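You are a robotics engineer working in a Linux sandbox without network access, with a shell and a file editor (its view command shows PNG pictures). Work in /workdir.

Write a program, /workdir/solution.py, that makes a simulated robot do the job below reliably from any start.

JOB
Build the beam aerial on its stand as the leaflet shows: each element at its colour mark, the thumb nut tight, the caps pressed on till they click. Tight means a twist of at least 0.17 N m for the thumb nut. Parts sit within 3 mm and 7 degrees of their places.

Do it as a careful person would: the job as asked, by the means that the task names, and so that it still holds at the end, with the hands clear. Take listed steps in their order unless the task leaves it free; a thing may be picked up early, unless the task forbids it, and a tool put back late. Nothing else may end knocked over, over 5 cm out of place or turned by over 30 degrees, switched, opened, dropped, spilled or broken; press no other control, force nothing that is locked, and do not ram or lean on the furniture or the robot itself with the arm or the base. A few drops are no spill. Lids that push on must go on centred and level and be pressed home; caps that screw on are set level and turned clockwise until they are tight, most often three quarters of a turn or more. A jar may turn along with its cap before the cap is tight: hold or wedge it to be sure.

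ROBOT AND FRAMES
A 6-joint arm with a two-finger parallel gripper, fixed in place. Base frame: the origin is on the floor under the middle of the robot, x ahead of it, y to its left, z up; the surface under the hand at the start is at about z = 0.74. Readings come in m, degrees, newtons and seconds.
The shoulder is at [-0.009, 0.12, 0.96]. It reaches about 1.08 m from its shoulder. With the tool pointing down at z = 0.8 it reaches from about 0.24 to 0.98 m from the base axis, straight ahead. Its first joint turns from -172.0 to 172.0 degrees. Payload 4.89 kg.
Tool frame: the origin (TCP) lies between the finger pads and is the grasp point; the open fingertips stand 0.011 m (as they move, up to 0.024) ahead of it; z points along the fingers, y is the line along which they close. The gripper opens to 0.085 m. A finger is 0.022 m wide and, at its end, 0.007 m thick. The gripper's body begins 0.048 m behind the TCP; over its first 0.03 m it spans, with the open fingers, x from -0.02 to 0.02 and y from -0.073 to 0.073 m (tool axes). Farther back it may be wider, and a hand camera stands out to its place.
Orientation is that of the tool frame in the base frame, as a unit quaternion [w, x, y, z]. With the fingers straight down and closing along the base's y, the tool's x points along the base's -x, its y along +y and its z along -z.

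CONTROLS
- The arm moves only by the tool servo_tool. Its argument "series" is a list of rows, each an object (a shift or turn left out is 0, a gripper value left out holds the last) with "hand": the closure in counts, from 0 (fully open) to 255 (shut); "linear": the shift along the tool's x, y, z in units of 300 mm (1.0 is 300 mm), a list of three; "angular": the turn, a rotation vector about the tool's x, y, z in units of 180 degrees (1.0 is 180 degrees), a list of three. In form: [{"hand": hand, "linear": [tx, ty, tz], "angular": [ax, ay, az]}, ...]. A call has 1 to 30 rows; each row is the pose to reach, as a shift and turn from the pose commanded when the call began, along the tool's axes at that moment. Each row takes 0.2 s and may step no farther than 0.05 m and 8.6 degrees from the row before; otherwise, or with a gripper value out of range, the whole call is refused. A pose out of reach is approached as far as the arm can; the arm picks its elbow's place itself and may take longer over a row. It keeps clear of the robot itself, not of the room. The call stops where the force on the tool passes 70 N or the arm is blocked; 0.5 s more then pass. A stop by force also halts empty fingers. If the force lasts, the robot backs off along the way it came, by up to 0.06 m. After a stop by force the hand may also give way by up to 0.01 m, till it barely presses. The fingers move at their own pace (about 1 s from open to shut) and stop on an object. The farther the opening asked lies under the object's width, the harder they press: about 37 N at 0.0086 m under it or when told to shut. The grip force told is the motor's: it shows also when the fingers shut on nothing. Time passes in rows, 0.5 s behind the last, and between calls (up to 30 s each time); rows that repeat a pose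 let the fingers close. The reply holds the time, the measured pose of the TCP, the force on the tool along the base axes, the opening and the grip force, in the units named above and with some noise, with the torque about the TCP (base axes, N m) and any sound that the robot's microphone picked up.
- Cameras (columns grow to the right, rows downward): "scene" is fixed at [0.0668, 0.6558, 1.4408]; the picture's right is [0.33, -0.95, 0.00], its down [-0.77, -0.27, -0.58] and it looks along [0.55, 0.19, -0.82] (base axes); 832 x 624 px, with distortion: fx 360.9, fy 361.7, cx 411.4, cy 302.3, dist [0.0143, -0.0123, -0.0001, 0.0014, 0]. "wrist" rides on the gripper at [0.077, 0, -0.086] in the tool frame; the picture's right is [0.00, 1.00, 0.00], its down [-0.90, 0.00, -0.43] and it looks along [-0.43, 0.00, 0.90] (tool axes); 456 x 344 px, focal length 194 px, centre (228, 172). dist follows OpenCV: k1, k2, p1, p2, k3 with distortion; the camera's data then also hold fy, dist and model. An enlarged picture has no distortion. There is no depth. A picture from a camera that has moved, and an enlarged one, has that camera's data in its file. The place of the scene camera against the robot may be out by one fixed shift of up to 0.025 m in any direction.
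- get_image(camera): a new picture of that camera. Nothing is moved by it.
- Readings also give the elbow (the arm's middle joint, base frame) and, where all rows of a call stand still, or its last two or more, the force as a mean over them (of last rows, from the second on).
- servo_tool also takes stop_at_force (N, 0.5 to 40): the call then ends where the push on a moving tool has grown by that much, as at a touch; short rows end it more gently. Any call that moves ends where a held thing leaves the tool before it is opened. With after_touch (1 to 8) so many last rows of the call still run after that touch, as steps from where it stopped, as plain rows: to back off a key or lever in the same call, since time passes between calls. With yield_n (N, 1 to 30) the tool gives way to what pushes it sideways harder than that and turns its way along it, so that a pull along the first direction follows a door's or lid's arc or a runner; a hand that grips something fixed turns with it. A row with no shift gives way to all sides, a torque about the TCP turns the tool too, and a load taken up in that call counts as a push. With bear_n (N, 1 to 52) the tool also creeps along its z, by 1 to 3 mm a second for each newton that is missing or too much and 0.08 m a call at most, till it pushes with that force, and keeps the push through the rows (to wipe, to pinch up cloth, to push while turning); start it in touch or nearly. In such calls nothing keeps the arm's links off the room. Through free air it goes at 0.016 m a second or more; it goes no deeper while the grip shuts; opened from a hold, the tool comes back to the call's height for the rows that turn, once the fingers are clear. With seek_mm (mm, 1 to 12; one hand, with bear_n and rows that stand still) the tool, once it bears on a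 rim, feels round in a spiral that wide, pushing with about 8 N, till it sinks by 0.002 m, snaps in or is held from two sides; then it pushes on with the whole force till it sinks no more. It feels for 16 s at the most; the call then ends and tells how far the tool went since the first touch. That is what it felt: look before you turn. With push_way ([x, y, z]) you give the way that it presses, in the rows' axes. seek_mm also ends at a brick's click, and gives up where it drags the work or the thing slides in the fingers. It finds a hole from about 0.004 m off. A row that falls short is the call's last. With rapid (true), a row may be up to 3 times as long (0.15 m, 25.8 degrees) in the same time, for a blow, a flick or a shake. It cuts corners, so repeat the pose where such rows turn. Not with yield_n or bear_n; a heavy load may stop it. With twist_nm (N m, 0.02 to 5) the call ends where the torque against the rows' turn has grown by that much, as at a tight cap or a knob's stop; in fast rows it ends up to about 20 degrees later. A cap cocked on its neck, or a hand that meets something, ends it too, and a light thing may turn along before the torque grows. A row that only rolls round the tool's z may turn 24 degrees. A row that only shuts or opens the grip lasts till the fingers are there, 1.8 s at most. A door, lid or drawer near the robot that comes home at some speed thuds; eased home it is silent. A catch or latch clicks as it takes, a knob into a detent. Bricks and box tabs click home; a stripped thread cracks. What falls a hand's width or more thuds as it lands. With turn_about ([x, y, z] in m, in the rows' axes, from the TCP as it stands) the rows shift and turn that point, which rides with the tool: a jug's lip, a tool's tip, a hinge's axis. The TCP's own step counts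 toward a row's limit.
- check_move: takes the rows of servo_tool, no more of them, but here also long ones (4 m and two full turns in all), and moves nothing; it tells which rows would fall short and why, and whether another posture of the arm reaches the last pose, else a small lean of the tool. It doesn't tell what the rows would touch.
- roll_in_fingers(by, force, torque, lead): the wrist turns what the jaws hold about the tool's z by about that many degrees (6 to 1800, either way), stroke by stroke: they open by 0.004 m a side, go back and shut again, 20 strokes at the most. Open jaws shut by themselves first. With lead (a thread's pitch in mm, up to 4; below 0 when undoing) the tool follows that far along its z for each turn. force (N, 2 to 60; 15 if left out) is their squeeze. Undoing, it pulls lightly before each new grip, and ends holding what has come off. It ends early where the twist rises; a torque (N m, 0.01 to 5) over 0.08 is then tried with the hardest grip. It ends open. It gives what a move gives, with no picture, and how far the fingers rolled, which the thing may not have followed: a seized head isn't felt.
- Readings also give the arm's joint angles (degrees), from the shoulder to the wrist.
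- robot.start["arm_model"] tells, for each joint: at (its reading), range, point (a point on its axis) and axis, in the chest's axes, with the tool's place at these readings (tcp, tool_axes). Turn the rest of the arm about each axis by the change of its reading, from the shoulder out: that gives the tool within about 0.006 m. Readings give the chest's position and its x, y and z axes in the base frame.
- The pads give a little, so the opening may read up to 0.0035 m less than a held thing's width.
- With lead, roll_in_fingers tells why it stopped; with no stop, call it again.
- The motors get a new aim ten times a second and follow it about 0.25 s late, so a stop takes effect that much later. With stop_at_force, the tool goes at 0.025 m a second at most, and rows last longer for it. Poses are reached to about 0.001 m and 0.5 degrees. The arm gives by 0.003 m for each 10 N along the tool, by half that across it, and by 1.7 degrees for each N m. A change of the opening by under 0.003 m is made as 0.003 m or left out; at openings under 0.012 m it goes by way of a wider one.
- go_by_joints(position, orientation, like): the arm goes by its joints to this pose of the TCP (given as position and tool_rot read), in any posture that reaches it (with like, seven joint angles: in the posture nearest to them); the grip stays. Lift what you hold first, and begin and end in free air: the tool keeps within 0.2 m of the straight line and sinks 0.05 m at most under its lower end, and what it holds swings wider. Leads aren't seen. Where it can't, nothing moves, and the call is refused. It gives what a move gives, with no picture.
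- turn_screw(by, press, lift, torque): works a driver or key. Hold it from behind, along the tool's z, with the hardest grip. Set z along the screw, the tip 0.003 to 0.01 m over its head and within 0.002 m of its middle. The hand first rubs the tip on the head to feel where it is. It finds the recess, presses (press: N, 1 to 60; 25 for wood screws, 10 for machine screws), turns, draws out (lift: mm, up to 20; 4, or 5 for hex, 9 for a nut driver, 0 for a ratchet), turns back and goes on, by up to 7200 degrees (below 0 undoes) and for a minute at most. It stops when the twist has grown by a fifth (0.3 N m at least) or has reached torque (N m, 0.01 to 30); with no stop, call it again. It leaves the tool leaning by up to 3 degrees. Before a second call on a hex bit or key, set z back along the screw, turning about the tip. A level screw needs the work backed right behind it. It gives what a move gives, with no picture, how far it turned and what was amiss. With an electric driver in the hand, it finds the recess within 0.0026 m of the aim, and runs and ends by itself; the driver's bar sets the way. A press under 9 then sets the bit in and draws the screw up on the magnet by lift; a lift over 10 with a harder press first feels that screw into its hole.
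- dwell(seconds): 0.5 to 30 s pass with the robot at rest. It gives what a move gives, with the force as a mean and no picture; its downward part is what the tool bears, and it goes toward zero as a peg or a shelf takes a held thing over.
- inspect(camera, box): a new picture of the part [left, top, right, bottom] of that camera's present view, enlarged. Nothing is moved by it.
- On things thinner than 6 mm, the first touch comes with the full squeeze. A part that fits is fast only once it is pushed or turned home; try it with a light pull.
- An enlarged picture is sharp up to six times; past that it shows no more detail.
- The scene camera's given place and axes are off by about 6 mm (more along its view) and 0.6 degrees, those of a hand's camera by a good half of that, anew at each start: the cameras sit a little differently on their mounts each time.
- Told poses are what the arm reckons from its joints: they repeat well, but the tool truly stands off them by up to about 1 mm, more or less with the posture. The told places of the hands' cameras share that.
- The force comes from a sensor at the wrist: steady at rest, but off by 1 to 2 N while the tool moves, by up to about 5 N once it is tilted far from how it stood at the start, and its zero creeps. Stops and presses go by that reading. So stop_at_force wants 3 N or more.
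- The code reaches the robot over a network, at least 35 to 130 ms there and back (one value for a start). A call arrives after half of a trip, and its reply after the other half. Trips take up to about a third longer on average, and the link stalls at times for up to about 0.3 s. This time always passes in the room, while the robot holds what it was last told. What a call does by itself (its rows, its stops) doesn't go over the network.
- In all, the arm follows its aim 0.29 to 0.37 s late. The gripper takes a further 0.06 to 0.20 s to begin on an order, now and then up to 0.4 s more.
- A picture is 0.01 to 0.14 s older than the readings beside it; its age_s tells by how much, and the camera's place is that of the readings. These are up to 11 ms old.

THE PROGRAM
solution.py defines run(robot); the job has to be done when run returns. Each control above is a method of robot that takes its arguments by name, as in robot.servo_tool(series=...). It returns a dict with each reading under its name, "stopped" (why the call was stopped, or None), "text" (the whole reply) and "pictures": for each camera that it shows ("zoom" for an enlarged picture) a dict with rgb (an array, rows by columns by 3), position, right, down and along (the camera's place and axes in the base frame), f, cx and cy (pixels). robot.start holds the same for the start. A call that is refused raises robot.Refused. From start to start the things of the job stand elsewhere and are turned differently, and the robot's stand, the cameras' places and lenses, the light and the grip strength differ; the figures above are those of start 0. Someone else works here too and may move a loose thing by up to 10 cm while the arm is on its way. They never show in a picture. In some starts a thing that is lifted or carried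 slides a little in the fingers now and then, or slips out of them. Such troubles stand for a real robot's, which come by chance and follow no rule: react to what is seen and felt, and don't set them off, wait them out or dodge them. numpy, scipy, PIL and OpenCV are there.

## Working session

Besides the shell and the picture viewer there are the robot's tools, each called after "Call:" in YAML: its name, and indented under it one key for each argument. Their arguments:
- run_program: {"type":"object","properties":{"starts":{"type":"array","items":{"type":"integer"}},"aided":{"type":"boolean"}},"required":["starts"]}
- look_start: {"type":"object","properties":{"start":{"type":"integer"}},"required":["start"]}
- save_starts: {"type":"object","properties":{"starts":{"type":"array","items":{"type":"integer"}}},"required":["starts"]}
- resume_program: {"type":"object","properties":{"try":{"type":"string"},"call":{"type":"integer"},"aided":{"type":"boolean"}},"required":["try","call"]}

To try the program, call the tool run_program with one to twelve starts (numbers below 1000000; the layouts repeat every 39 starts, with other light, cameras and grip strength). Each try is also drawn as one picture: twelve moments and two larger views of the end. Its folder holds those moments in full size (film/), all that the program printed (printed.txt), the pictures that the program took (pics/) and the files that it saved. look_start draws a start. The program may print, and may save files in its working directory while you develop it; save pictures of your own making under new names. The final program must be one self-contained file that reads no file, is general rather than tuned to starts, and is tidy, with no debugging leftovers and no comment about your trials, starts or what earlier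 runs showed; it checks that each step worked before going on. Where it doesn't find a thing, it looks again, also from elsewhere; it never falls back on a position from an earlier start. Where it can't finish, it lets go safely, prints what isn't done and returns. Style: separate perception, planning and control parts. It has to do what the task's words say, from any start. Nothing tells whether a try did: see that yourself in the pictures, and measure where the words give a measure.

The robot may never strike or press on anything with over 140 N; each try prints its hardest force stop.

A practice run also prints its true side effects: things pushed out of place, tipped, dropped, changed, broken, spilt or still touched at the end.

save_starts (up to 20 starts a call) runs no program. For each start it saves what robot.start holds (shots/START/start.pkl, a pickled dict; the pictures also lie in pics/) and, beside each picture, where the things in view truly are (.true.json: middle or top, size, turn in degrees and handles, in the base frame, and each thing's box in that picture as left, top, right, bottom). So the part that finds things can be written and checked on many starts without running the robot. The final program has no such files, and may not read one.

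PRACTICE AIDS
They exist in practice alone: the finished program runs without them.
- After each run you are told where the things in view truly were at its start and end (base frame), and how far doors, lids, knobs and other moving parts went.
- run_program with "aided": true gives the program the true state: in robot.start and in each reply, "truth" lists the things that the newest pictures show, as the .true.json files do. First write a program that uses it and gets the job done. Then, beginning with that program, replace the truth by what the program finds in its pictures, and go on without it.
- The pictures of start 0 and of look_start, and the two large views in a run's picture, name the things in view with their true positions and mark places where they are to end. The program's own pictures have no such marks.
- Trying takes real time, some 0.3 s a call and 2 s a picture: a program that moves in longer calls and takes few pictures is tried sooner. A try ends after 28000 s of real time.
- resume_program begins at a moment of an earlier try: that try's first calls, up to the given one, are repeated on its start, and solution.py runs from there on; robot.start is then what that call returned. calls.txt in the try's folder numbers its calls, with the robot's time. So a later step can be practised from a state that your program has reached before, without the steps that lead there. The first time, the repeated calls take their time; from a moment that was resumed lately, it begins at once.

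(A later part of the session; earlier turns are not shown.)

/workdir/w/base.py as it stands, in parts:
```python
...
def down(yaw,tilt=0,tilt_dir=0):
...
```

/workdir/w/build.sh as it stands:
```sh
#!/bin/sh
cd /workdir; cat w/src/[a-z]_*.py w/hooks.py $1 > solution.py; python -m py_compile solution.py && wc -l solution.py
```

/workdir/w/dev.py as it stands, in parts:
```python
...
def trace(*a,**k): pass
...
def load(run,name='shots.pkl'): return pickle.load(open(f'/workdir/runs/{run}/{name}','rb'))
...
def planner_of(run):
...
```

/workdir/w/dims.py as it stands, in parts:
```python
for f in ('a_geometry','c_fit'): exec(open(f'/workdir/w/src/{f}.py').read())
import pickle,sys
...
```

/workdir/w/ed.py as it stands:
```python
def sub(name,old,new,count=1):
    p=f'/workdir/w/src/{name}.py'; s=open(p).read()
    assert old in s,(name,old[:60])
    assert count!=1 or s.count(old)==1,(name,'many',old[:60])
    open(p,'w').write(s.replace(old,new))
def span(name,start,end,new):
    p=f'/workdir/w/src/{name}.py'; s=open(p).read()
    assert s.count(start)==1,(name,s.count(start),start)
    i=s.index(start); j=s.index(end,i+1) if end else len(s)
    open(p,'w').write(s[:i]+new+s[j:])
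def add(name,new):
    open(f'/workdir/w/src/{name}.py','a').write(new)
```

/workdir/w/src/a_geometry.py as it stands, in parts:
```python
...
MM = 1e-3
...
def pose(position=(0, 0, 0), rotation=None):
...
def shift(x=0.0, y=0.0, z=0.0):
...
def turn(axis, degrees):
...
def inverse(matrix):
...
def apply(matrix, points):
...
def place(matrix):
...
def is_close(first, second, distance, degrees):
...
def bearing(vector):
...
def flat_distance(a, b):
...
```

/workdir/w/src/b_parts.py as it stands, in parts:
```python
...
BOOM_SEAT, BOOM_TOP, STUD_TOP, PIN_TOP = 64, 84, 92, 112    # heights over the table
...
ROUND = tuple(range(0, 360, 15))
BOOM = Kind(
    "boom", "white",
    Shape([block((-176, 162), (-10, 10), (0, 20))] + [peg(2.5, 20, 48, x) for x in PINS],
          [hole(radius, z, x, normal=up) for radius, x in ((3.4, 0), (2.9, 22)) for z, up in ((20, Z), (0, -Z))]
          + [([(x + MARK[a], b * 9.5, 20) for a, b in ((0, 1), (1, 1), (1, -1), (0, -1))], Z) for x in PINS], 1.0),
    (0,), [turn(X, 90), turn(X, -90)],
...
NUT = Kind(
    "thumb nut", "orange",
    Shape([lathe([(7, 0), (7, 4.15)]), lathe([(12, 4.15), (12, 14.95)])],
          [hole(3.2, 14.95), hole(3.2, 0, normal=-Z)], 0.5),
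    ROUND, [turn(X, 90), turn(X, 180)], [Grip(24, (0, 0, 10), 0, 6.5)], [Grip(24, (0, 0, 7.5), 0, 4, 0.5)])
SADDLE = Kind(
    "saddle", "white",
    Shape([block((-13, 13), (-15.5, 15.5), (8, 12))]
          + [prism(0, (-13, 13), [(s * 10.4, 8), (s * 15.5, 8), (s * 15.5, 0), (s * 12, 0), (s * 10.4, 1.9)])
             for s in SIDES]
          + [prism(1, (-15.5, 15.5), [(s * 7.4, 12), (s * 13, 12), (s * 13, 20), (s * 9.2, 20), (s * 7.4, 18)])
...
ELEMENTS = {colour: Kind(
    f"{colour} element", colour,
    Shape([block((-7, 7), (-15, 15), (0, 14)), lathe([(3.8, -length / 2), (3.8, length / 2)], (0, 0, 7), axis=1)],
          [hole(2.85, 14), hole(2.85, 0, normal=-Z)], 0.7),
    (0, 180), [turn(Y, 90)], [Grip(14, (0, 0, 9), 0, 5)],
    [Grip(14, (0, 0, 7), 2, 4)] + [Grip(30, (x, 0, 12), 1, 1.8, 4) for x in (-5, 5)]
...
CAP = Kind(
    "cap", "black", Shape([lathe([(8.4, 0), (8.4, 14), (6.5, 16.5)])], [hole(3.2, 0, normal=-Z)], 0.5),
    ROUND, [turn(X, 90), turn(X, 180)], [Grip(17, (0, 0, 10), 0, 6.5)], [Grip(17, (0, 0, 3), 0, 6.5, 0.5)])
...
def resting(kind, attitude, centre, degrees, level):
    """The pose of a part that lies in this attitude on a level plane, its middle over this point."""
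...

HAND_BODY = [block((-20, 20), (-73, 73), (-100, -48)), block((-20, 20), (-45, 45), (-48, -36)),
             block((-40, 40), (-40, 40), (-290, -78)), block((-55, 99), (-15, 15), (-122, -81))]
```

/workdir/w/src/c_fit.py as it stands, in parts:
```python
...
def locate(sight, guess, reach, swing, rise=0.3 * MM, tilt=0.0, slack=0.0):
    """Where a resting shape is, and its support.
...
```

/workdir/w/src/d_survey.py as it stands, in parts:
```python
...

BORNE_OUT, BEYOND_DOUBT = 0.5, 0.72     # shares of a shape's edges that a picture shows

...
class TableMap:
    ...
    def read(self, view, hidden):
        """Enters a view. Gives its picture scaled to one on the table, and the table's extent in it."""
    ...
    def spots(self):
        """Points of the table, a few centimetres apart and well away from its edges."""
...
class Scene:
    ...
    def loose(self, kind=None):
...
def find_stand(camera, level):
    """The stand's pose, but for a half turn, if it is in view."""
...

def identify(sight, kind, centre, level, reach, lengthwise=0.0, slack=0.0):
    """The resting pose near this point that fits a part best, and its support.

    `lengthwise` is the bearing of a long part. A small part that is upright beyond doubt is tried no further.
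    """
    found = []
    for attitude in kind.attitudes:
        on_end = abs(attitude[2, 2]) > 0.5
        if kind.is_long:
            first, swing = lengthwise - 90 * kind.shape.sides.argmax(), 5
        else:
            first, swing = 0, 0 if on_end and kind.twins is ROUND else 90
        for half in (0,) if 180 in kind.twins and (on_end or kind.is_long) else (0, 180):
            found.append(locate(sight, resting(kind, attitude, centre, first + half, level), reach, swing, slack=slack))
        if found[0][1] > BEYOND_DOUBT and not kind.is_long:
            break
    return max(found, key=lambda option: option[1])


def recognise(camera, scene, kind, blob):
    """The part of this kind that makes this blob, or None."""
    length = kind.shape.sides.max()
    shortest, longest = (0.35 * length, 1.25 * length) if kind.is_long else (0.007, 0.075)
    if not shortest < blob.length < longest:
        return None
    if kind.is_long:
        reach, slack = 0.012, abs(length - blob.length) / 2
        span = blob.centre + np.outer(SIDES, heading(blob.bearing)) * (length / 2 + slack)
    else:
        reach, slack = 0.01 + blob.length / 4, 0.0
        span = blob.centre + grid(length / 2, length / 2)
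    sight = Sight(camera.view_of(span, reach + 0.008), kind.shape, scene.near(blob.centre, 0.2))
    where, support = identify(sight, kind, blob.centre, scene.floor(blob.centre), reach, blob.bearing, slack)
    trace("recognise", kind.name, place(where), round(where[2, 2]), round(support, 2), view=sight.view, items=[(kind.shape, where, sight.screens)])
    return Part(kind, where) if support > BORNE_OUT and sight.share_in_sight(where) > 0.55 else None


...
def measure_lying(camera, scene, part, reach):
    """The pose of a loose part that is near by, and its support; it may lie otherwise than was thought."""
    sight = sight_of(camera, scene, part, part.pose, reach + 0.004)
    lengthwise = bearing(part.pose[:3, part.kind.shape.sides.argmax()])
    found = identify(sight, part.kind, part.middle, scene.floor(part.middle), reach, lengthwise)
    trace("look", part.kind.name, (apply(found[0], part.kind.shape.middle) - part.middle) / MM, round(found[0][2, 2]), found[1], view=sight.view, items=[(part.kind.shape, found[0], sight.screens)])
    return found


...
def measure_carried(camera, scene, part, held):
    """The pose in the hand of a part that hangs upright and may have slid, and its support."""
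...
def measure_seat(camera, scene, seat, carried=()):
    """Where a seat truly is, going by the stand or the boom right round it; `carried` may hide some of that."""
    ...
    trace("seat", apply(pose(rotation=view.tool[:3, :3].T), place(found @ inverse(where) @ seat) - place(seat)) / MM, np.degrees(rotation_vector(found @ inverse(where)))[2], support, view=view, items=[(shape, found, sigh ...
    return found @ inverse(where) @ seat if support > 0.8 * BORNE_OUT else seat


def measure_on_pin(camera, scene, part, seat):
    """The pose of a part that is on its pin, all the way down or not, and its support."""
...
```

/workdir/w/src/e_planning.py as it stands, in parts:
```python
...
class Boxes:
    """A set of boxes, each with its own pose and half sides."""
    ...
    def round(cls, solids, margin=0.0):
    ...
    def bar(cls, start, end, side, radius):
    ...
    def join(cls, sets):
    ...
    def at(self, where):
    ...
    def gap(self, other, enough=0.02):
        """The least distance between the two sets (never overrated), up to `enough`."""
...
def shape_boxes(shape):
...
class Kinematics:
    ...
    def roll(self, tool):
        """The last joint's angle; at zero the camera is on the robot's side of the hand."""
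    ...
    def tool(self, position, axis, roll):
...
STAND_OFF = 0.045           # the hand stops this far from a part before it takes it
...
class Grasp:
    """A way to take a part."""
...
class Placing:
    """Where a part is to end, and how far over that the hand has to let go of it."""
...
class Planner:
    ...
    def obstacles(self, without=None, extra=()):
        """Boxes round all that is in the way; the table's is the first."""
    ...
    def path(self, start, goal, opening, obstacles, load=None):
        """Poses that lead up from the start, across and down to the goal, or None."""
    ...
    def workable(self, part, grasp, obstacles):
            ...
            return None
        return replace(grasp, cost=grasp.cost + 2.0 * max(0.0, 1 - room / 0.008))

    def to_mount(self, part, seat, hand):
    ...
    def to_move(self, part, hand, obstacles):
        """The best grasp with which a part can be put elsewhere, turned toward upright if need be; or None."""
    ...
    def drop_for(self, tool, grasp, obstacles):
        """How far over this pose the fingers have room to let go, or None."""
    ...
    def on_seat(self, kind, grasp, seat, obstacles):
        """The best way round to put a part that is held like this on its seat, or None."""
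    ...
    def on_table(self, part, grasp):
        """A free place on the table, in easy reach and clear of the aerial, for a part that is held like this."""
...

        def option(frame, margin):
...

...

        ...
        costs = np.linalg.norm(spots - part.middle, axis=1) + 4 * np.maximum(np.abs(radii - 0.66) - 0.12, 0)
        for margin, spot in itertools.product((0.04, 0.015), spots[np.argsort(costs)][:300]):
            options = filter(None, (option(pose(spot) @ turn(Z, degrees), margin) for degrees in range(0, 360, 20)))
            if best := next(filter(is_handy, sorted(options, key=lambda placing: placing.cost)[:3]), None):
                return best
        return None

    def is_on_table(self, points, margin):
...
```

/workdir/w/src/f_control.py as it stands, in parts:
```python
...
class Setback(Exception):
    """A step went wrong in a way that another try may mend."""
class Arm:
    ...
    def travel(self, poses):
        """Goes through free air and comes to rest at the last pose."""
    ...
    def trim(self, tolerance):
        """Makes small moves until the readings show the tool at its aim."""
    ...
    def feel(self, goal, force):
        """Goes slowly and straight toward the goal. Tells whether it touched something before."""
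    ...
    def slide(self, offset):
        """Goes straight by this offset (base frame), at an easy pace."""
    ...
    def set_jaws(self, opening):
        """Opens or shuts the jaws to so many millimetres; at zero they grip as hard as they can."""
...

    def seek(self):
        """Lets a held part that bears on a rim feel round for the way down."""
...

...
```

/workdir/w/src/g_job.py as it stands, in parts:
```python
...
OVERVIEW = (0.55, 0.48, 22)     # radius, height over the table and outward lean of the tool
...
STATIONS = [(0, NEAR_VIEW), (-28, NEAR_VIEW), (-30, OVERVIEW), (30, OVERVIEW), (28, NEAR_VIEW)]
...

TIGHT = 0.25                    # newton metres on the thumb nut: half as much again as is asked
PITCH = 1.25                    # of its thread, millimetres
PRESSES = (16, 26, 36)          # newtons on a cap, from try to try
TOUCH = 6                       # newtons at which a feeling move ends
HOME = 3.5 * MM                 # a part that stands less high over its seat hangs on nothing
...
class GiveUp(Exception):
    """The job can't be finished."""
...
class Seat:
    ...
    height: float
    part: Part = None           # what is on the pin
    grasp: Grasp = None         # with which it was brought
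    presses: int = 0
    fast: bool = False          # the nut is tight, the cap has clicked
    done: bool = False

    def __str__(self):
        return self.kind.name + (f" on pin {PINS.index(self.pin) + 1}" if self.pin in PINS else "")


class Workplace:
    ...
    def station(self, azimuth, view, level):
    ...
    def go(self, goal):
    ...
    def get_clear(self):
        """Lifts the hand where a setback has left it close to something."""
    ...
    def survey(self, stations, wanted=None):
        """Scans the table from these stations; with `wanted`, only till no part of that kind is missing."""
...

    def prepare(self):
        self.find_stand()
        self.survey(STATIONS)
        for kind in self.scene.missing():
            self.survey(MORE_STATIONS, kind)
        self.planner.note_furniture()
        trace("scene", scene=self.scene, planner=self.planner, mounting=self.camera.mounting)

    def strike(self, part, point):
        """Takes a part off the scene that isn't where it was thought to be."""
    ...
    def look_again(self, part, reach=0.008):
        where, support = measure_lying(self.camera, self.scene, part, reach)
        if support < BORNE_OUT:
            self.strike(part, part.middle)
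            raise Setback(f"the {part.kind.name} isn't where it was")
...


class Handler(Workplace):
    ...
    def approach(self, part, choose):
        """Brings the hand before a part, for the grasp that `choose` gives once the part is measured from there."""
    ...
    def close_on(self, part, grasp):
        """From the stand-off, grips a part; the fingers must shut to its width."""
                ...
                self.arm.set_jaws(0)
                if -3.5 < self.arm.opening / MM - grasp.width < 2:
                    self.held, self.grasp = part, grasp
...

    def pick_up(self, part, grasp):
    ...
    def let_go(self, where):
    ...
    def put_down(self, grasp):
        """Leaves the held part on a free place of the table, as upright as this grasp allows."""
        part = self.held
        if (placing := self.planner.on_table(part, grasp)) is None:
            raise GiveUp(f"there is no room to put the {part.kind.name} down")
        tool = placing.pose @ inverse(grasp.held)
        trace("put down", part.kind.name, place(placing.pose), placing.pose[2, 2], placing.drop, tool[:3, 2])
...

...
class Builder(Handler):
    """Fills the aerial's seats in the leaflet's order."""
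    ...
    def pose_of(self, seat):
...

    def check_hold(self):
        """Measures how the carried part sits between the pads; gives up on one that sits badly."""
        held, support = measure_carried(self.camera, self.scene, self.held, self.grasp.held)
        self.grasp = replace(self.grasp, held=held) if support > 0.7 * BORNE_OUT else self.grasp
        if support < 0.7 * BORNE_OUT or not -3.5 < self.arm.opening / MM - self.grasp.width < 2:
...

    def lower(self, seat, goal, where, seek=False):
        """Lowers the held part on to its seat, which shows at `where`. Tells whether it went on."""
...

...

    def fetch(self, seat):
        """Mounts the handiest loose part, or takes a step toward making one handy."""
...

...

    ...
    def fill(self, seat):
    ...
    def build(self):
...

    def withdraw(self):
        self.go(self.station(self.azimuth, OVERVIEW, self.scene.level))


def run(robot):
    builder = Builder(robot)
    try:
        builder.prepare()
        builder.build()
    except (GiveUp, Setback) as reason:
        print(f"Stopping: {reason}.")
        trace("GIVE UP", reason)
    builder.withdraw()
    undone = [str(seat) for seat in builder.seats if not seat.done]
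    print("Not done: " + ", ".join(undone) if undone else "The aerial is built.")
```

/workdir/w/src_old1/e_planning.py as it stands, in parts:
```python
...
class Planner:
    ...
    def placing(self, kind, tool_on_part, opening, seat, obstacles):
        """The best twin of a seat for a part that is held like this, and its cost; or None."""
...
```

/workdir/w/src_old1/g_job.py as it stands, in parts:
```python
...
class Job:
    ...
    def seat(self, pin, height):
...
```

```bash
cd /workdir/w; cat > /tmp/e6.py <<'E'
exec(open('/workdir/w/ed.py').read())
span('d_survey','def identify(','def recognise','''def identify(sight, kind, centre, level, reach, lengthwise=0.0, slack=0.0, expected=Z):
    """The resting pose near this point that fits a part best, and its support.

    `lengthwise` is the bearing of a long part, `expected` the way that the part's hole is thought to point.
    """
    def merit(option):
        where, support = option
        holes = replace(sight, only_drawn=True).support(where, unseen=support)
        return support - 0.3 * max(0.0, support - holes) + 0.04 * (where[:3, 2] @ expected > 0.9)

    found = []
    for attitude in kind.attitudes:
        on_end = abs(attitude[2, 2]) > 0.5
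        if kind.is_long:
            first, swing = lengthwise - 90 * kind.shape.sides.argmax(), 5
        else:
            first, swing = 0, 0 if on_end and kind.twins is ROUND else 90
        for half in (0,) if 180 in kind.twins and (on_end or kind.is_long) else (0, 180):
            found.append(locate(sight, resting(kind, attitude, centre, first + half, level), reach, swing, slack=slack))
    return max(found, key=merit)


''')
sub('d_survey','''reach, lengthwise)
    trace("look"''','''reach, lengthwise, expected=part.pose[:3, 2])
    trace("look"''')
sub('d_survey','''BORNE_OUT, BEYOND_DOUBT = 0.5, 0.72     # shares of a shape's edges that a picture shows''',
'''# The share of a shape's edges that a picture has to show: for a new find, and where the thing is expected.
BORNE_OUT, CONFIRMED = 0.5, 0.38''')
for f in ('d_survey','g_job'):
    p=f'/workdir/w/src/{f}.py'; s=open(p).read(); s=s.replace('0.8 * BORNE_OUT','CONFIRMED').replace('0.7 * BORNE_OUT','CONFIRMED'); open(p,'w').write(s)
sub('g_job','''        if support < BORNE_OUT:
            self.strike(part, part.middle)''','''        if support < CONFIRMED:
            self.strike(part, part.middle)''')
sub('e_planning','''        return replace(grasp, cost=grasp.cost + 2.0 * max(0.0, 1 - room / 0.008))
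''','''        eyes = [apply(tool, HAND_CAMERA) for tool in (way[0], way[-1])]
        target = apply(grasp.tool, (0, 0, 0.01))
        unseen = sum(Boxes.bar(eye, target, grasp.tool[:3, 1], 0.01).gap(raised) < 0 for eye in eyes)
        return replace(grasp, cost=grasp.cost + 2.0 * max(0.0, 1 - room / 0.008) + 2.0 * unseen)
''')
sub('b_parts','''HAND_BODY = [''','''HAND_CAMERA = (0.077, 0.0, -0.086)
HAND_BODY = [''')
sub('e_planning','''        for margin, spot in itertools.product((0.04, 0.015), spots[np.argsort(costs)][:300]):
            options = filter(None, (option(pose(spot) @ turn(Z, degrees), margin) for degrees in range(0, 360, 20)))
            if best := next(filter(is_handy, sorted(options, key=lambda placing: placing.cost)[:3]), None):
                return best
        return None
''','''
        def free_places():
            for margin, spot in itertools.product((0.04, 0.015), spots[np.argsort(costs)][:300]):
                options = filter(None, (option(pose(spot) @ turn(Z, degrees), margin) for degrees in range(0, 360, 20)))
                yield from sorted(options, key=lambda placing: placing.cost)[:6:2]

        return next(filter(is_handy, itertools.islice(free_places(), 120)), None) or next(free_places(), None)
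''')
E
python /tmp/e6.py; cat > t21.py <<'E'
exec(open('/workdir/w/dev.py').read())
pl=planner_of('015_start39'); sc=pl.scene; hand=pl.kinematics.tool(np.array([.4,.4,1.0]),-Z,0)
for kind in (CAP,NUT,SADDLE,ELEMENTS['red'],BOOM):
  for att in kind.tumbles:
    for yaw in (0,90,180,270):
        part=sc.loose(kind)[0]; old=part.pose; t=time.time()
        part.pose=resting(kind,att,(0.56,0.2) if not kind.is_long else part.middle,yaw if not kind.is_long else bearing(old[:3,0])+2*yaw,sc.level)
        steps=[]
        for _ in range(5):
            if part.pose[2,2]>0.99: break
            g=pl.to_move(part,hand,pl.obstacles(part))
            p=g and pl.on_table(part,g)
            if not p: steps.append('FAIL' if g else 'NOGRASP'); break
            off=g.tool@shift(z=-STAND_OFF); goal=shift(z=p.drop+0.02)@p.pose@inverse(g.held)
            a=pl.path(hand,off,g.opening,pl.obstacles()); b=pl.path(off,goal,g.width,pl.obstacles(part),shape_boxes(kind.shape).at(g.held))
            steps.append(f'{round(p.pose[2,2])}(lean {np.degrees(np.arcsin(g.tool[2,0])):.0f} drop {p.drop/MM:.1f} moved {flat_distance(place(p.pose),place(part.pose)):.2f} path {a and len(a)} {b and len(b)})'); part.pose=p.pose
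        print(kind.name,round(att[2,2]),yaw,*steps,f'{time.time()-t:.1f}s')
        part.pose=old
E
python t21.py
```

```text
cap 0 0 1(lean 55 drop 3.3 moved 0.02 path 37 33) 0.2s
cap 0 90 1(lean 55 drop 3.3 moved 0.03 path 23 18) 0.2s
cap 0 180 1(lean 55 drop 3.3 moved 0.03 path 33 30) 0.2s
cap 0 270 0(lean 0 drop 0.0 moved 0.03 path 16 6) 1(lean 55 drop 3.3 moved 0.01 path 47 43) 0.7s
cap -1 0 0(lean -35 drop 2.6 moved 0.03 path 19 31) 1(lean 55 drop 3.3 moved 0.01 path 38 33) 0.9s
cap -1 90 0(lean -35 drop 2.6 moved 0.03 path 19 31) 1(lean 55 drop 3.3 moved 0.01 path 38 33) 0.9s
cap -1 180 0(lean -35 drop 2.6 moved 0.03 path 19 31) 1(lean 55 drop 3.3 moved 0.01 path 38 33) 0.9s
cap -1 270 0(lean -35 drop 2.6 moved 0.03 path 19 31) 1(lean 55 drop 3.3 moved 0.01 path 38 33) 0.9s
thumb nut 0 0 1(lean -35 drop 3.6 moved 0.02 path 33 32) 0.3s
thumb nut 0 90 1(lean 45 drop 2.0 moved 0.03 path 21 18) 0.3s
thumb nut 0 180 1(lean -35 drop 3.6 moved 0.03 path 34 34) 0.3s
thumb nut 0 270 1(lean -35 drop 3.6 moved 0.02 path 19 18) 0.3s
thumb nut -1 0 0(lean 55 drop 3.4 moved 0.02 path 23 18) 1(lean 45 drop 2.0 moved 0.01 path 20 18) 0.7s
thumb nut -1 90 0(lean 55 drop 3.4 moved 0.02 path 23 18) 1(lean 45 drop 2.0 moved 0.01 path 20 18) 0.6s
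thumb nut -1 180 0(lean 55 drop 3.4 moved 0.02 path 23 18) 1(lean 45 drop 2.0 moved 0.01 path 20 18) 0.6s
thumb nut -1 270 0(lean 55 drop 3.4 moved 0.02 path 23 18) 1(lean 45 drop 2.0 moved 0.01 path 20 18) 0.7s
saddle 0 0 1(lean -35 drop 0.3 moved 0.01 path 33 32) 0.1s
saddle 0 90 1(lean 45 drop 0.0 moved 0.03 path 21 18) 0.1s
saddle 0 180 1(lean -35 drop 0.3 moved 0.03 path 34 34) 0.1s
saddle 0 270 1(lean -35 drop 0.3 moved 0.02 path 19 18) 0.1s
saddle 0 0 1(lean 45 drop 4.0 moved 0.03 path 21 18) 0.1s
saddle 0 90 1(lean -35 drop 1.6 moved 0.03 path 34 36) 0.1s
saddle 0 180 1(lean -35 drop 1.6 moved 0.02 path 19 20) 0.1s
saddle 0 270 1(lean -35 drop 1.6 moved 0.01 path 33 30) 0.1s
saddle -1 0 0(lean -35 drop 0.0 moved 0.03 path 19 20) 1(lean -35 drop 1.6 moved 0.01 path 20 17) 0.2s
saddle -1 90 0(lean -35 drop 0.0 moved 0.03 path 33 30) 1(lean -35 drop 1.6 moved 0.01 path 20 17) 0.3s
saddle -1 180 0(lean -35 drop 0.0 moved 0.03 path 19 20) 1(lean -35 drop 1.6 moved 0.01 path 20 17) 0.2s
saddle -1 270 0(lean -35 drop 0.0 moved 0.03 path 33 30) 1(lean -35 drop 1.6 moved 0.01 path 20 17) 0.2s
red element 0 0 1(lean -35 drop 0.0 moved 0.59 path 29 49) 0.6s
red element 0 90 1(lean -35 drop 0.0 moved 0.58 path 37 36) 0.8s
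red element 0 180 1(lean -35 drop 0.0 moved 0.59 path 29 49) 0.6s
red element 0 270 1(lean -35 drop 0.0 moved 0.58 path 37 36) 0.8s
boom 0 0 1(lean -35 drop 0.0 moved 0.13 path 21 49) 0.4s
boom 0 90 0(lean 0 drop 0.0 moved 0.09 path 17 4) 1(lean 35 drop 0.0 moved 0.07 path 21 22) 1.0s
boom 0 180 1(lean -35 drop 0.0 moved 0.13 path 21 49) 0.4s
boom 0 270 0(lean 0 drop 0.0 moved 0.09 path 17 4) 1(lean 35 drop 0.0 moved 0.07 path 21 22) 1.1s
boom 0 0 0(lean 0 drop 0.0 moved 0.09 path 15 4) 1(lean 35 drop 0.0 moved 0.07 path 21 22) 1.1s
boom 0 90 1(lean -35 drop 0.0 moved 0.15 path 21 21) 0.2s
boom 0 180 0(lean 0 drop 0.0 moved 0.09 path 15 4) 1(lean 35 drop 0.0 moved 0.07 path 21 22) 1.1s
boom 0 270 1(lean -35 drop 0.0 moved 0.15 path 21 21) 0.2s
```

```bash
cd /workdir/w; cat > /tmp/e7.py <<'E'
exec(open('/workdir/w/ed.py').read())
span('g_job','    part: Part = None           # what','    def __str__','''    part: Part = None           # what is on the pin
    grasp: Grasp = None         # with which it was brought
    goal: np.ndarray = None     # its pose on the seat, the way round that it was brought
    clicks: int = 0             # how many had been heard before it came
    presses: int = 0
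    tight: bool = False
    done: bool = False

''')
sub('g_job','''        if (placing := self.planner.on_table(part, grasp)) is None:
            raise GiveUp(f"there is no room to put the {part.kind.name} down")
''','''        placing = self.planner.on_table(part, grasp) or Placing(grasp.tool @ grasp.held, 0.0, 0.0)
''')
sub('g_job','''"""Leaves the held part on a free place of the table, as upright as this grasp allows."""''',
'''"""Leaves the held part on a free place, as upright as this grasp allows; failing that, where it was."""''')
span('g_job','    def lower(','    def fetch(','''    def lower(self, seat, where, seek):
        """Lowers the held part on to its seat, which shows at `where`. Tells whether it went on."""
        tool = where @ inverse(self.grasp.held)
        drop = self.planner.drop_for(seat.goal @ inverse(self.grasp.held), self.grasp, self.planner.obstacles(self.held))
        if drop is None:
            raise Setback("the fingers have no room at the seat")
        highest = tool[2, 3] + drop + HOME + (STUD_TOP - BOOM_TOP) * MM * (seat.kind is NUT)
        bottom = shift(z=drop if drop > MM else -2 * MM) @ tool
        self.arm.feel(bottom, TOUCH)
        if seek and self.arm.tool[2, 3] > highest:
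            self.arm.seek()
            self.arm.feel(shift(z=bottom[2, 3] - self.arm.aim[2, 3]) @ self.arm.aim, TOUCH)
        trace("down", seat, drop / MM, (place(self.arm.tool) - place(tool)) / MM, self.arm.force)
        return self.arm.tool[2, 3] < highest

    def mount(self, seat):
        """Carries the held part over its seat, lines it up by sight and puts it on."""
        part = self.held
        placing = self.planner.on_seat(part.kind, self.grasp, self.pose_of(seat), self.planner.obstacles(part))
        if placing is None:
            raise Setback("the hand has no room at the seat")
        seat.goal, seat.clicks = placing.pose, self.arm.clicks
        entry = (PIN_TOP if seat.pin else STUD_TOP) + 4 - seat.height
        hover = shift(z=(PIN_TOP + 13 - seat.height) * MM) @ seat.goal @ inverse(self.grasp.held)
        self.go(hover)
        for attempt in range(3):
            self.check_hold(seat.grasp)
            where = measure_seat(self.camera, self.scene, seat.goal, [(part.kind.shape, self.arm.tool @ self.grasp.held)])
            self.arm.travel([shift(z=entry * MM) @ where @ inverse(self.grasp.held)])
            self.arm.trim(0.45 * MM)
            if self.lower(seat, where, seek=attempt > 0):
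                return self.send_home(seat, where)
            self.arm.slide((hover[2, 3] - self.arm.aim[2, 3]) * Z)
        raise Setback("it doesn't go on")

    def send_home(self, seat, where):
        """Fastens the held part that is on its pin, lets go of it and looks at how it sits."""
        seat.part, self.held.mounted = self.held, True
        try:
            if seat.kind is NUT:
                seat.tight = self.tighten(where @ inverse(seat.grasp.held))
            elif seat.kind is CAP:
                force, seat.presses = PRESSES[seat.presses], seat.presses + 1
                self.arm.feel(shift(z=-(4 + 0.3 * force) * MM) @ where @ inverse(self.grasp.held), force)
        finally:
            self.let_go(seat.goal)
        self.inspect(seat, where)

    def tighten(self, tool):
        """Runs the nut down its thread; `tool` is the hand's pose at the end. Tells whether it came tight."""
        for _ in range(5):
            height = self.arm.tool[2, 3] - tool[2, 3]
            rolled = self.arm.roll(by=1800, force=25, torque=TIGHT, lead=PITCH)
            trace("rolled", rolled, (place(self.arm.tool) - place(tool)) / MM, self.arm.stopped)
            if self.arm.stopped:
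                return "rose to the torque" in self.arm.stopped
            height = max(1.5 * MM, height - rolled / 360 * PITCH * MM)
            self.arm.travel([pose(place(tool) + height * Z, self.arm.aim[:3, :3])])
        return False

    def inspect(self, seat, where):
        """Looks from near by whether the part on a pin is there and home. Gives its pose."""
        part = seat.part
        found, support = measure_on_pin(self.camera, self.scene, part, where)
        if support < CONFIRMED:
            seat.part = None
            self.strike(part, place(where))
            raise Setback("it isn't on its pin")
        sits = found[2, 3] - where[2, 3] < HOME
        fast = {NUT: seat.tight, CAP: self.arm.clicks > seat.clicks}.get(seat.kind, True)
        part.pose, seat.done = seat.goal if sits else found, sits and fast
        return where if sits else found

    def finish(self, seat):
        """Takes hold again of a part that is on its pin but not home: to fasten it, or to put it on anew."""
        part, hand = seat.part, inverse(seat.grasp.held)
        self.arm.set_jaws(seat.grasp.opening)
        self.go(part.pose @ hand @ shift(z=-STAND_OFF))
        where = measure_seat(self.camera, self.scene, seat.goal)
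        found = self.inspect(seat, where)
        if seat.done:
            return
        if seat.presses == len(PRESSES):
            raise GiveUp(f"the {seat} doesn't click")
        self.close_on(part, replace(seat.grasp, tool=found @ hand))
        if seat.kind is CAP or (seat.kind is NUT and not seat.tight):
            return self.send_home(seat, where)
        if seat.kind is NUT:
            self.unscrew()
        seat.part, seat.tight, part.mounted = None, False, False
        self.arm.slide(STAND_OFF * Z)
        self.mount(seat)

    def unscrew(self):
        """Takes off a nut that has bound before it was down."""
        for _ in range(4):
            self.arm.roll(by=-1800, force=25, lead=-PITCH)
            if self.arm.reply["grip_force"] > 5:
                return
        self.let_go(self.held.pose)
        raise GiveUp("the thumb nut is stuck")

''')
span('g_job','    def check_hold(','    def lower(','''    def check_hold(self, planned):
        """Measures how the carried part sits between the pads; one that sits badly is a setback."""
        held, support = measure_carried(self.camera, self.scene, self.held, self.grasp.held)
        if support > CONFIRMED:
            self.grasp = replace(self.grasp, held=held)
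        if support < CONFIRMED or not is_close(held, planned.held, 5.5 * MM, 6) or not self.arm.grips(planned.width):
            raise Setback("it has shifted in the fingers")

''')
sub('g_job','''                if -3.5 < self.arm.opening / MM - grasp.width < 2:''','''                if self.arm.grips(grasp.width):''')
sub('f_control','''    def seek(self):''','''    def grips(self, width):
        """Whether the jaws have shut on something of this width (millimetres); the pads give a little."""
        return -3.5 < self.opening / MM - width < 2

    def seek(self):''')
sub('g_job','''    def prepare(self):
        self.find_stand()
''','''    def prepare(self):
        for tries_left in (2, 1, 0):
            try:
                self.find_stand()
                break
            except Setback:
                if not tries_left:
                    raise
''')
span('g_job','    def withdraw(',None,'''    def withdraw(self):
        """Puts down what is still held, and takes the hand up and away."""
        for _ in range(3 if self.planner else 0):
            with contextlib.suppress(Setback):
                self.get_clear()
                if self.held and self.arm.opening > 2 * MM:
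                    self.put_down(self.grasp)
                self.held = None
                return self.go(self.station(self.azimuth, OVERVIEW, self.scene.level))


def run(robot):
    builder = Builder(robot)
    try:
        builder.prepare()
        builder.build()
    except (GiveUp, Setback) as reason:
        print(f"Stopping: {reason}.")
        trace("GIVE UP", reason)
    builder.withdraw()
    undone = [str(seat) for seat in builder.seats if not seat.done]
    print("Not done: " + ", ".join(undone) if undone else "The aerial is built.")
''')
E
python /tmp/e7.py
cat > exp_nut.py <<'E'
def _run(robot):
    job = Builder(robot); job.prepare(); arm = job.arm
    job.fill(job.seats[0]); job.fill(job.seats[1]); seat = job.seats[1]
    def grab():
        g = replace(seat.grasp, tool=seat.goal @ inverse(seat.grasp.held)); arm.set_jaws(g.opening); job.go(g.tool @ shift(z=-STAND_OFF)); job.close_on(seat.part, g)
    grab()
    for t in (0.12, 0.17, 0.2): trace("retry", t, arm.roll(by=90, force=25, torque=t, lead=PITCH), arm.stopped)
    job.let_go(seat.goal)
    found = seat.goal; grab(); job.unscrew(); trace("unscrewed", arm.reply["text"])
    seat.part.mounted = False; seat.part = None; seat.tight = seat.done = False
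    arm.slide(STAND_OFF * Z)
    try: job.mount(seat)
    except Setback as s: trace("SETBACK", s)
    job.fill(seat); grab()
    for t in (0.3, 0.4, 0.55, 0.75): trace("more", t, arm.roll(by=180, force=25, torque=t, lead=PITCH), arm.stopped, arm.reply.get("heard"))
    job.let_go(seat.goal)
E
sh build.sh w/exp_nut.py
```

```text
2034 solution.py
```

Call:
run_program:
  starts: [39]
  aided: true

```text
start 39: the program ran to its end; ended at 895 s after 171 calls; force stops 0; side effects: none; picture: runs/016_start39/film.png
truly, at the start (base frame, m): aerial boom middle [0.381, 0.453, 0.764], turned -12.0 degrees; element saddle middle [0.447, 0.61, 0.75], turned -107.0 degrees; red element middle [0.232, 0.765, 0.747], turned -44.0 degrees; element saddle middle [0.822, 0.306, 0.75], turned 130.0 degrees; gold element middle [0.151, 0.869, 0.747], turned 105.0 degrees; element saddle middle [0.65, 0.289, 0.75], turned -33.0 degrees; green element middle [0.31, 0.684, 0.747], turned -79.0 degrees; element saddle middle [0.646, 0.128, 0.75], turned -49.0 degrees; blue element middle [0.11, 0.71, 0.747], turned -48.0 degrees; element saddle middle [0.698, 0.535, 0.75], turned -68.0 degrees; purple element middle [0.185, 0.6, 0.747], turned -73.0 degrees; thumb nut middle [0.549, 0.302, 0.747], turned 133.0 degrees; keeper cap middle [0.584, 0.487, 0.748], turned -60.0 degrees; keeper cap middle [0.681, 0.476, 0.748], turned -75.0 degrees; keeper cap middle [0.712, 0.293, 0.748], turned 145.0 degrees; keeper cap middle [0.856, 0.441, 0.748], turned 91.0 degrees
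truly, at the end (base frame, m): aerial boom middle [0.415, 0.525, 0.828], turned -45.0 degrees; element saddle middle [0.447, 0.61, 0.75], turned -107.0 degrees; red element middle [0.232, 0.765, 0.747], turned -44.0 degrees; element saddle middle [0.822, 0.306, 0.75], turned 130.0 degrees; gold element middle [0.151, 0.869, 0.747], turned 105.0 degrees; element saddle middle [0.65, 0.289, 0.75], turned -33.0 degrees; green element middle [0.001, 0.791, 0.747], turned 0.0 degrees; blue element middle [0.11, 0.71, 0.747], turned -48.0 degrees; element saddle middle [0.698, 0.535, 0.75], turned -68.0 degrees; purple element middle [0.185, 0.6, 0.747], turned -73.0 degrees; thumb nut middle [0.421, 0.52, 0.831], turned 167.0 degrees; keeper cap middle [0.584, 0.487, 0.748], turned -60.0 degrees; leaflet middle [0.556, 0.789, 0.873], turned -34.0 degrees
```

```bash
cd /workdir; sed -n '/^down thumb/,$p' runs/016_start39/log.txt | grep -v servo_tool | sed 's/ p=.*op=/ op=/' | cut -c1-300
```

```text
down thumb nut 0.000 [0.3334 0.2316 5.9466] [-0.2  0.6 -0.4]
   #121 t=268.8 roll_in_fingers 0 {'by': 1800, 'force': 25, 'torque': 0.25, 'lead': 1.25} h= op=0.0353 g=0.0 fingers rolled: 1050.0 | strokes: 7
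rolled 1050.000 [-0.0209  0.384   3.2225] 
   #123 t=334.4 roll_in_fingers 0 {'by': 1800, 'force': 25, 'torque': 0.25, 'lead': 1.25} h= op=0.0353 g=0.0 fingers rolled: 900.0 | strokes: 6
rolled 900.000 [ 0.1791 -0.116  -0.6775] 
   #125 t=373.0 roll_in_fingers 0 {'by': 1800, 'force': 25, 'torque': 0.25, 'lead': 1.25} h= op=0.0353 g=0.0 fingers rolled: 240.0 | strokes: 4 | stopped: the twist at the wrist rose to the torque asked for
rolled 240.000 [-0.3209 -0.616   1.1225] the twist at the wrist rose to the torque asked for
on pin thumb nut [ 0.089  -0.0352 -0.17  ] 0.000 0.846 <t036>
   #132 t=395.6 roll_in_fingers 0 {'by': 90, 'force': 25, 'torque': 0.12, 'lead': 1.25} h= op=0.0376 g=0.1 fingers rolled: 0.0 | strokes: 2 | stopped: the twist at the wrist rose to the torque asked for
retry 0.120 0.000 the twist at the wrist rose to the torque asked for
   #133 t=408.2 roll_in_fingers 0 {'by': 90, 'force': 25, 'torque': 0.17, 'lead': 1.25} h= op=0.0376 g=0.1 fingers rolled: 0.0 | strokes: 2 | stopped: the twist at the wrist rose to the torque asked for
retry 0.170 0.000 the twist at the wrist rose to the torque asked for
   #134 t=422.0 roll_in_fingers 0 {'by': 90, 'force': 25, 'torque': 0.2, 'lead': 1.25} h= op=0.0372 g=0.1 fingers rolled: 11.0 | strokes: 2 | stopped: the twist at the wrist rose to the torque asked for
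retry 0.200 11.000 the twist at the wrist rose to the torque asked for
   #141 t=503.4 roll_in_fingers 0 {'by': -1800, 'force': 25, 'lead': -1.25} h= op=0.0376 g=0.1 fingers rolled: -870.0 | strokes: 6
   #142 t=568.8 roll_in_fingers 0 {'by': -1800, 'force': 25, 'lead': -1.25} h= op=0.0376 g=0.0 fingers rolled: -720.0 | strokes: 5
   #143 t=632.3 roll_in_fingers 0 {'by': -1800, 'force': 25, 'lead': -1.25} h= op=0.0244 g=37.1 fingers rolled: -720.0 | strokes: 5 | stopped: it has come off its thread and is still held
unscrewed time_s: 632.3
position: [0.4215, 0.5203, 0.8646]
tool_rot: [-0.001, 0.991, 0.131, -0.003]
ft_force: [-0.7, 0.4, -0.4]
ft_torque: [-0.05, -0.12, 0.02]
opening: 0.0244
grip_force: 37.1
joint angles: [42.9, 28.2, 0.0, 97.2, 125.2, 89.8, -152.0]
elbow: [0.2019, 0.1421, 1.3349]
chest position: [-0.0, 0.0001, 0.9601]
chest axes: [[1.0, 0.0, 0.0], [0.0, 1.0, 0.0], [0.0, 0.0, 1.0]]
fingers rolled: -720.0
strokes: 5
stopped: it has come off its thread and is still held
carried thumb nut [-0.0103 -0.0184  0.8259] [ 0.     -0.      0.0002] 0.584 <t037>
seat [ 0.0426 -0.0746  0.0246] 0.008 0.805 <t038>
down thumb nut 0.000 [ 0.1576 -0.0751  7.1346] [-1.5  1.1  0.7]
   #156 t=717.1 roll_in_fingers 0 {'by': 1800, 'force': 25, 'torque': 0.25, 'lead': 1.25} h= op=0.0359 g=0.0 fingers rolled: 1050.0 | strokes: 7
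rolled 1050.000 [ 0.0373 -0.0695  5.8605] 
   #158 t=783.0 roll_in_fingers 0 {'by': 1800, 'force': 25, 'torque': 0.25, 'lead': 1.25} h= op=0.0353 g=0.1 fingers rolled: 900.0 | strokes: 6
rolled 900.000 [-0.2627 -0.2695  1.3605] 
   #160 t=821.6 roll_in_fingers 0 {'by': 1800, 'force': 25, 'torque': 0.25, 'lead': 1.25} h= op=0.0353 g=0.1 fingers rolled: 240.0 | strokes: 4 | stopped: the twist at the wrist rose to the torque asked for
rolled 240.000 [-0.0627  0.1305  1.0605] the twist at the wrist rose to the torque asked for
on pin thumb nut [ 0.0651 -0.0406 -0.181 ] 0.001 0.836 <t039>
   #167 t=844.3 roll_in_fingers 0 {'by': 180, 'force': 25, 'torque': 0.3, 'lead': 1.25} h= op=0.0367 g=0.3 fingers rolled: 8.0 | strokes: 2 | stopped: the twist at the wrist rose to the torque asked for
more 0.300 8.000 the twist at the wrist rose to the torque asked for None
   #168 t=857.4 roll_in_fingers 0 {'by': 180, 'force': 25, 'torque': 0.4, 'lead': 1.25} h= op=0.0357 g=0.0 fingers rolled: 0.0 | strokes: 2 | stopped: the twist at the wrist rose to the torque asked for
more 0.400 0.000 the twist at the wrist rose to the torque asked for None
   #169 t=873.5 roll_in_fingers 0 {'by': 180, 'force': 25, 'torque': 0.55, 'lead': 1.25} h= op=0.0363 g=0.0 fingers rolled: 51.0 | strokes: 2 | stopped: the twist at the wrist rose to the torque asked for
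more 0.550 51.000 the twist at the wrist rose to the torque asked for None
   #170 t=892.9 roll_in_fingers 0 {'by': 180, 'force': 25, 'torque': 0.75, 'lead': 1.25} h= op=0.0353 g=0.1 fingers rolled: 180.0 | strokes: 3
more 0.750 180.000  None
real 299s cpu 39s calls 172
```

```bash
cd /workdir/w; python - <<'E'
import pickle
c=pickle.load(open('/workdir/runs/016_start39/calls.pkl','rb'))
for i in list(range(120,136))+list(range(159,172)):
    n,k,r=c[i]; t=[x for x in r.get('truth',[]) if 'nut' in x['name']]
    if n=='roll_in_fingers' or i in (120,131,166): print(i,n,k.get('torque'),r.get('fingers rolled'),t and (t[0]['centre'],t[0]['yaw'],{a:b for a,b in t[0].items() if a not in('name','centre','yaw','size','tilt','foot_top_z')}),r.get('heard'))
E
cat ../runs/016_start39/printed.txt | head; tail -3 ../runs/016_start39/calls.txt
```

```text
120 servo_tool None None ([0.421, 0.52, 0.837], -135.0, {}) None
121 roll_in_fingers 0.25 1050.0 ([0.421, 0.52, 0.835], -104.0, {}) None
123 roll_in_fingers 0.25 900.0 ([0.421, 0.52, 0.832], 75.0, {}) None
125 roll_in_fingers 0.25 240.0 ([0.421, 0.52, 0.831], -160.0, {}) None
131 servo_tool None None ([0.421, 0.52, 0.831], -160.0, {}) None
132 roll_in_fingers 0.12 0.0 ([0.421, 0.52, 0.831], -160.0, {}) None
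133 roll_in_fingers 0.17 0.0 ([0.421, 0.52, 0.831], -154.0, {}) None
134 roll_in_fingers 0.2 11.0 ([0.421, 0.52, 0.831], -150.0, {}) None
160 roll_in_fingers 0.25 240.0 ([0.421, 0.52, 0.831], -167.0, {}) None
166 servo_tool None None ([0.421, 0.52, 0.831], -167.0, {}) None
167 roll_in_fingers 0.3 8.0 ([0.421, 0.52, 0.831], -180.0, {}) None
168 roll_in_fingers 0.4 0.0 ([0.421, 0.52, 0.831], 175.0, {}) None
169 roll_in_fingers 0.55 51.0 ([0.421, 0.52, 0.831], 169.0, {}) None
170 roll_in_fingers 0.75 180.0 ([0.421, 0.52, 0.831], 167.0, {}) None
169 873.5 s roll_in_fingers
170 892.9 s roll_in_fingers
171 894.6 s servo_tool
```

```bash
cd /workdir/w; cat > /tmp/e8.py <<'E'
exec(open('/workdir/w/ed.py').read())
sub('g_job','''TIGHT = 0.25                    # newton metres on the thumb nut: half as much again as is asked''',
'''TWISTS = (0.32, 0.32, 0.32, 0.32, 0.22)     # newton metres on the thumb nut; the last is for fingers that slip''')
sub('g_job','''        for _ in range(5):
            height = self.arm.tool[2, 3] - tool[2, 3]
            rolled = self.arm.roll(by=1800, force=25, torque=TIGHT, lead=PITCH)''','''        for twist in TWISTS:
            height = self.arm.tool[2, 3] - tool[2, 3]
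            rolled = self.arm.roll(by=1800, force=25, torque=twist, lead=PITCH)''')
sub('g_job','''            if self.arm.reply["grip_force"] > 5:''','''            if "come off" in self.arm.stopped:''')
E
python /tmp/e8.py
cat > exp_tumble.py <<'E'
def _run(robot):
    job = Builder(robot); job.prepare(); arm, kin = job.arm, job.kinematics
    rng = np.random.default_rng(int(abs(robot.start["position"][0]) * 1e4))
    chosen = [min(job.scene.loose(k), key=lambda p: flat_distance(p.middle, kin.base)) for k in (CAP, NUT, SADDLE, ELEMENTS["purple"], BOOM)]
    chosen += [sorted(job.scene.loose(k), key=lambda p: flat_distance(p.middle, kin.base))[1] for k in (CAP, SADDLE)]
    for part in chosen:
        try:
            # leave it in a tumbled attitude, by the program's own means
            att = part.kind.tumbles[rng.integers(min(2, len(part.kind.tumbles)))] if part.kind is not CAP and part.kind is not NUT else part.kind.tumbles[0]
            for goal in [att] + ([part.kind.tumbles[-1]] if not part.kind.is_long and rng.random() < 0.6 else []):
                keep = best_attitude
                def wanted(kind, held, width, goal=goal):
                    k = replace(kind, tumbles=[]); k.__class__ = type("K", (Kind,), {"attitudes": [goal]})
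                    return keep(k, held, width)
                globals()["best_attitude"] = wanted
                try:
                    g = job.approach(part, lambda: job.planner.to_move(part, arm.aim, job.planner.obstacles(part)))
                    if not g: trace("no tumble grasp"); break
                    job.pick_up(part, g); a = wanted(part.kind, g.held, g.width)
                    job.planner.to_move, tm = (lambda *a: Grasp(0, 0, 0, 0, rights=True)), job.planner.to_move
                    try: job.put_down(g)
                    finally: del job.planner.to_move
                finally: globals()["best_attitude"] = keep
                trace("TUMBLED", part.kind.name, [(t["centre"], t["tilt"]) for t in _calls[-1][2]["truth"] if flat_distance(t["centre"], part.middle) < 0.03])
        except Setback as s:
            trace("SETBACK", s); job.held = None; arm.set_jaws(60); arm.slide(0.05 * Z)
    job.scene.parts = []; job.lost_at = None; job.survey(STATIONS); trace("scene2", scene=job.scene, planner=job.planner, mounting=job.camera.mounting)
    try: job.build()
    except (GiveUp, Setback) as reason: trace("GIVE UP", reason); print(reason)
    job.withdraw(); print([str(seat) for seat in job.seats if not seat.done])
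E
sh build.sh w/exp_tumble.py
```

```text
2048 solution.py
```

Call:
run_program:
  starts: [4,6]
  aided: true

```text
start 4: the program ran to its end; ended at 894 s after 445 calls; force stops 0; side effects: none; picture: runs/017_start4/film.png
truly, at the start (base frame, m): aerial boom middle [0.232, 0.489, 0.764], turned 125.0 degrees; element saddle middle [0.532, 0.332, 0.75], turned -57.0 degrees; red element middle [0.25, 0.675, 0.747], turned -49.0 degrees; element saddle middle [0.641, 0.291, 0.75], turned -48.0 degrees; gold element middle [0.133, 0.892, 0.747], turned 106.0 degrees; element saddle middle [0.54, 0.18, 0.75], turned -173.0 degrees; green element middle [0.326, 0.657, 0.747], turned 144.0 degrees; element saddle middle [0.49, 0.59, 0.75], turned 72.0 degrees; blue element middle [0.145, 0.732, 0.747], turned 123.0 degrees; element saddle middle [0.76, 0.13, 0.75], turned -47.0 degrees; purple element middle [0.228, 0.734, 0.747], turned -42.0 degrees; thumb nut middle [0.457, 0.263, 0.747], turned 22.0 degrees; keeper cap middle [0.64, 0.445, 0.748], turned 144.0 degrees; keeper cap middle [0.619, 0.37, 0.748], turned -36.0 degrees; keeper cap middle [0.692, 0.439, 0.748], turned -123.0 degrees; keeper cap middle [0.754, 0.5, 0.748], turned -178.0 degrees
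truly, at the end (base frame, m): aerial boom middle [0.416, 0.524, 0.828], turned -45.0 degrees; element saddle middle [0.54, 0.28, 0.753], turned -140.0 degrees; red element middle [0.24, 0.7, 0.747], turned -40.0 degrees; element saddle middle [0.641, 0.291, 0.75], turned -48.0 degrees; gold element middle [0.133, 0.892, 0.747], turned 106.0 degrees; element saddle middle [0.57, 0.22, 0.753], turned -2.0 degrees; green element middle [0.326, 0.657, 0.747], turned 144.0 degrees; element saddle middle [0.49, 0.59, 0.75], turned 72.0 degrees; blue element middle [0.145, 0.732, 0.747], turned 123.0 degrees; element saddle middle [0.76, 0.13, 0.75], turned -47.0 degrees; purple element middle [0.06, 0.76, 0.747], turned -102.0 degrees; thumb nut middle [0.601, 0.222, 0.769], turned -88.0 degrees; keeper cap middle [0.64, 0.445, 0.748], turned 144.0 degrees; keeper cap middle [0.6, 0.37, 0.748], turned 146.0 degrees; keeper cap middle [0.692, 0.439, 0.748], turned -123.0 degrees; keeper cap middle [0.754, 0.5, 0.748], turned -178.0 degrees
thumb nut: the thumb nut isn't where it was; trying again
thumb nut: the thumb nut isn't where it was; trying again
thumb nut: the thumb nut isn't where it was; trying again
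thumb nut: the thumb nut isn't where it was; trying again
thumb nut: the thumb nut isn't where it was; trying again
thumb nut: the thumb nut isn't where it was; trying again
thumb nut: the thumb nut isn't where it was; trying again
thumb nut: the thumb nut isn't where it was; trying again
thumb nut: the thumb nut isn't where it was; trying again
the thumb nut took too many tries
['thumb nut', 'saddle on pin 1', 'saddle on pin 2', 'saddle on pin 3', 'saddle on pin 4', 'saddle on pin 5', 'red element on pin 1', 'gold element on pin 2', 'green element on pin 3', 'blue element on pin 4', 'purple element on pin 5', 'cap on pin 1', 'cap on pin 2', 'cap on pin 3', 'cap on pin 4', 'cap on pin 5']

start 6: the program ran to its end; ended at 437 s after 208 calls; force stops 0; side effects: none; picture: runs/017_start6/film.png
truly, at the start (base frame, m): aerial boom middle [0.451, 0.55, 0.764], turned -77.0 degrees; element saddle middle [0.607, 0.677, 0.75], turned -86.0 degrees; red element middle [0.387, 0.856, 0.747], turned -49.0 degrees; element saddle middle [0.829, 0.284, 0.75], turned 1.0 degrees; gold element middle [0.222, 0.943, 0.747], turned -69.0 degrees; element saddle middle [0.583, 0.358, 0.75], turned 63.0 degrees; green element middle [0.5, 0.781, 0.747], turned -8.0 degrees; element saddle middle [0.685, 0.664, 0.75], turned 99.0 degrees; blue element middle [0.31, 0.899, 0.747], turned -41.0 degrees; element saddle middle [0.708, 0.342, 0.75], turned -135.0 degrees; purple element middle [0.388, 0.783, 0.747], turned -47.0 degrees; thumb nut middle [0.742, 0.458, 0.747], turned -151.0 degrees; keeper cap middle [0.689, 0.498, 0.748], turned -178.0 degrees; keeper cap middle [0.781, 0.419, 0.748], turned -45.0 degrees; keeper cap middle [0.795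, 0.503, 0.748], turned 41.0 degrees; keeper cap middle [0.841, 0.438, 0.748], turned 126.0 degrees
truly, at the end (base frame, m): 
the boom lies where the hand can't get at it
['boom', 'thumb nut', 'saddle on pin 1', 'saddle on pin 2', 'saddle on pin 3', 'saddle on pin 4', 'saddle on pin 5', 'red element on pin 1', 'gold element on pin 2', 'green element on pin 3', 'blue element on pin 4', 'purple element on pin 5', 'cap on pin 1', 'cap on pin 2', 'cap on pin 3', 'cap on pin 4', 'cap on pin 5']
```

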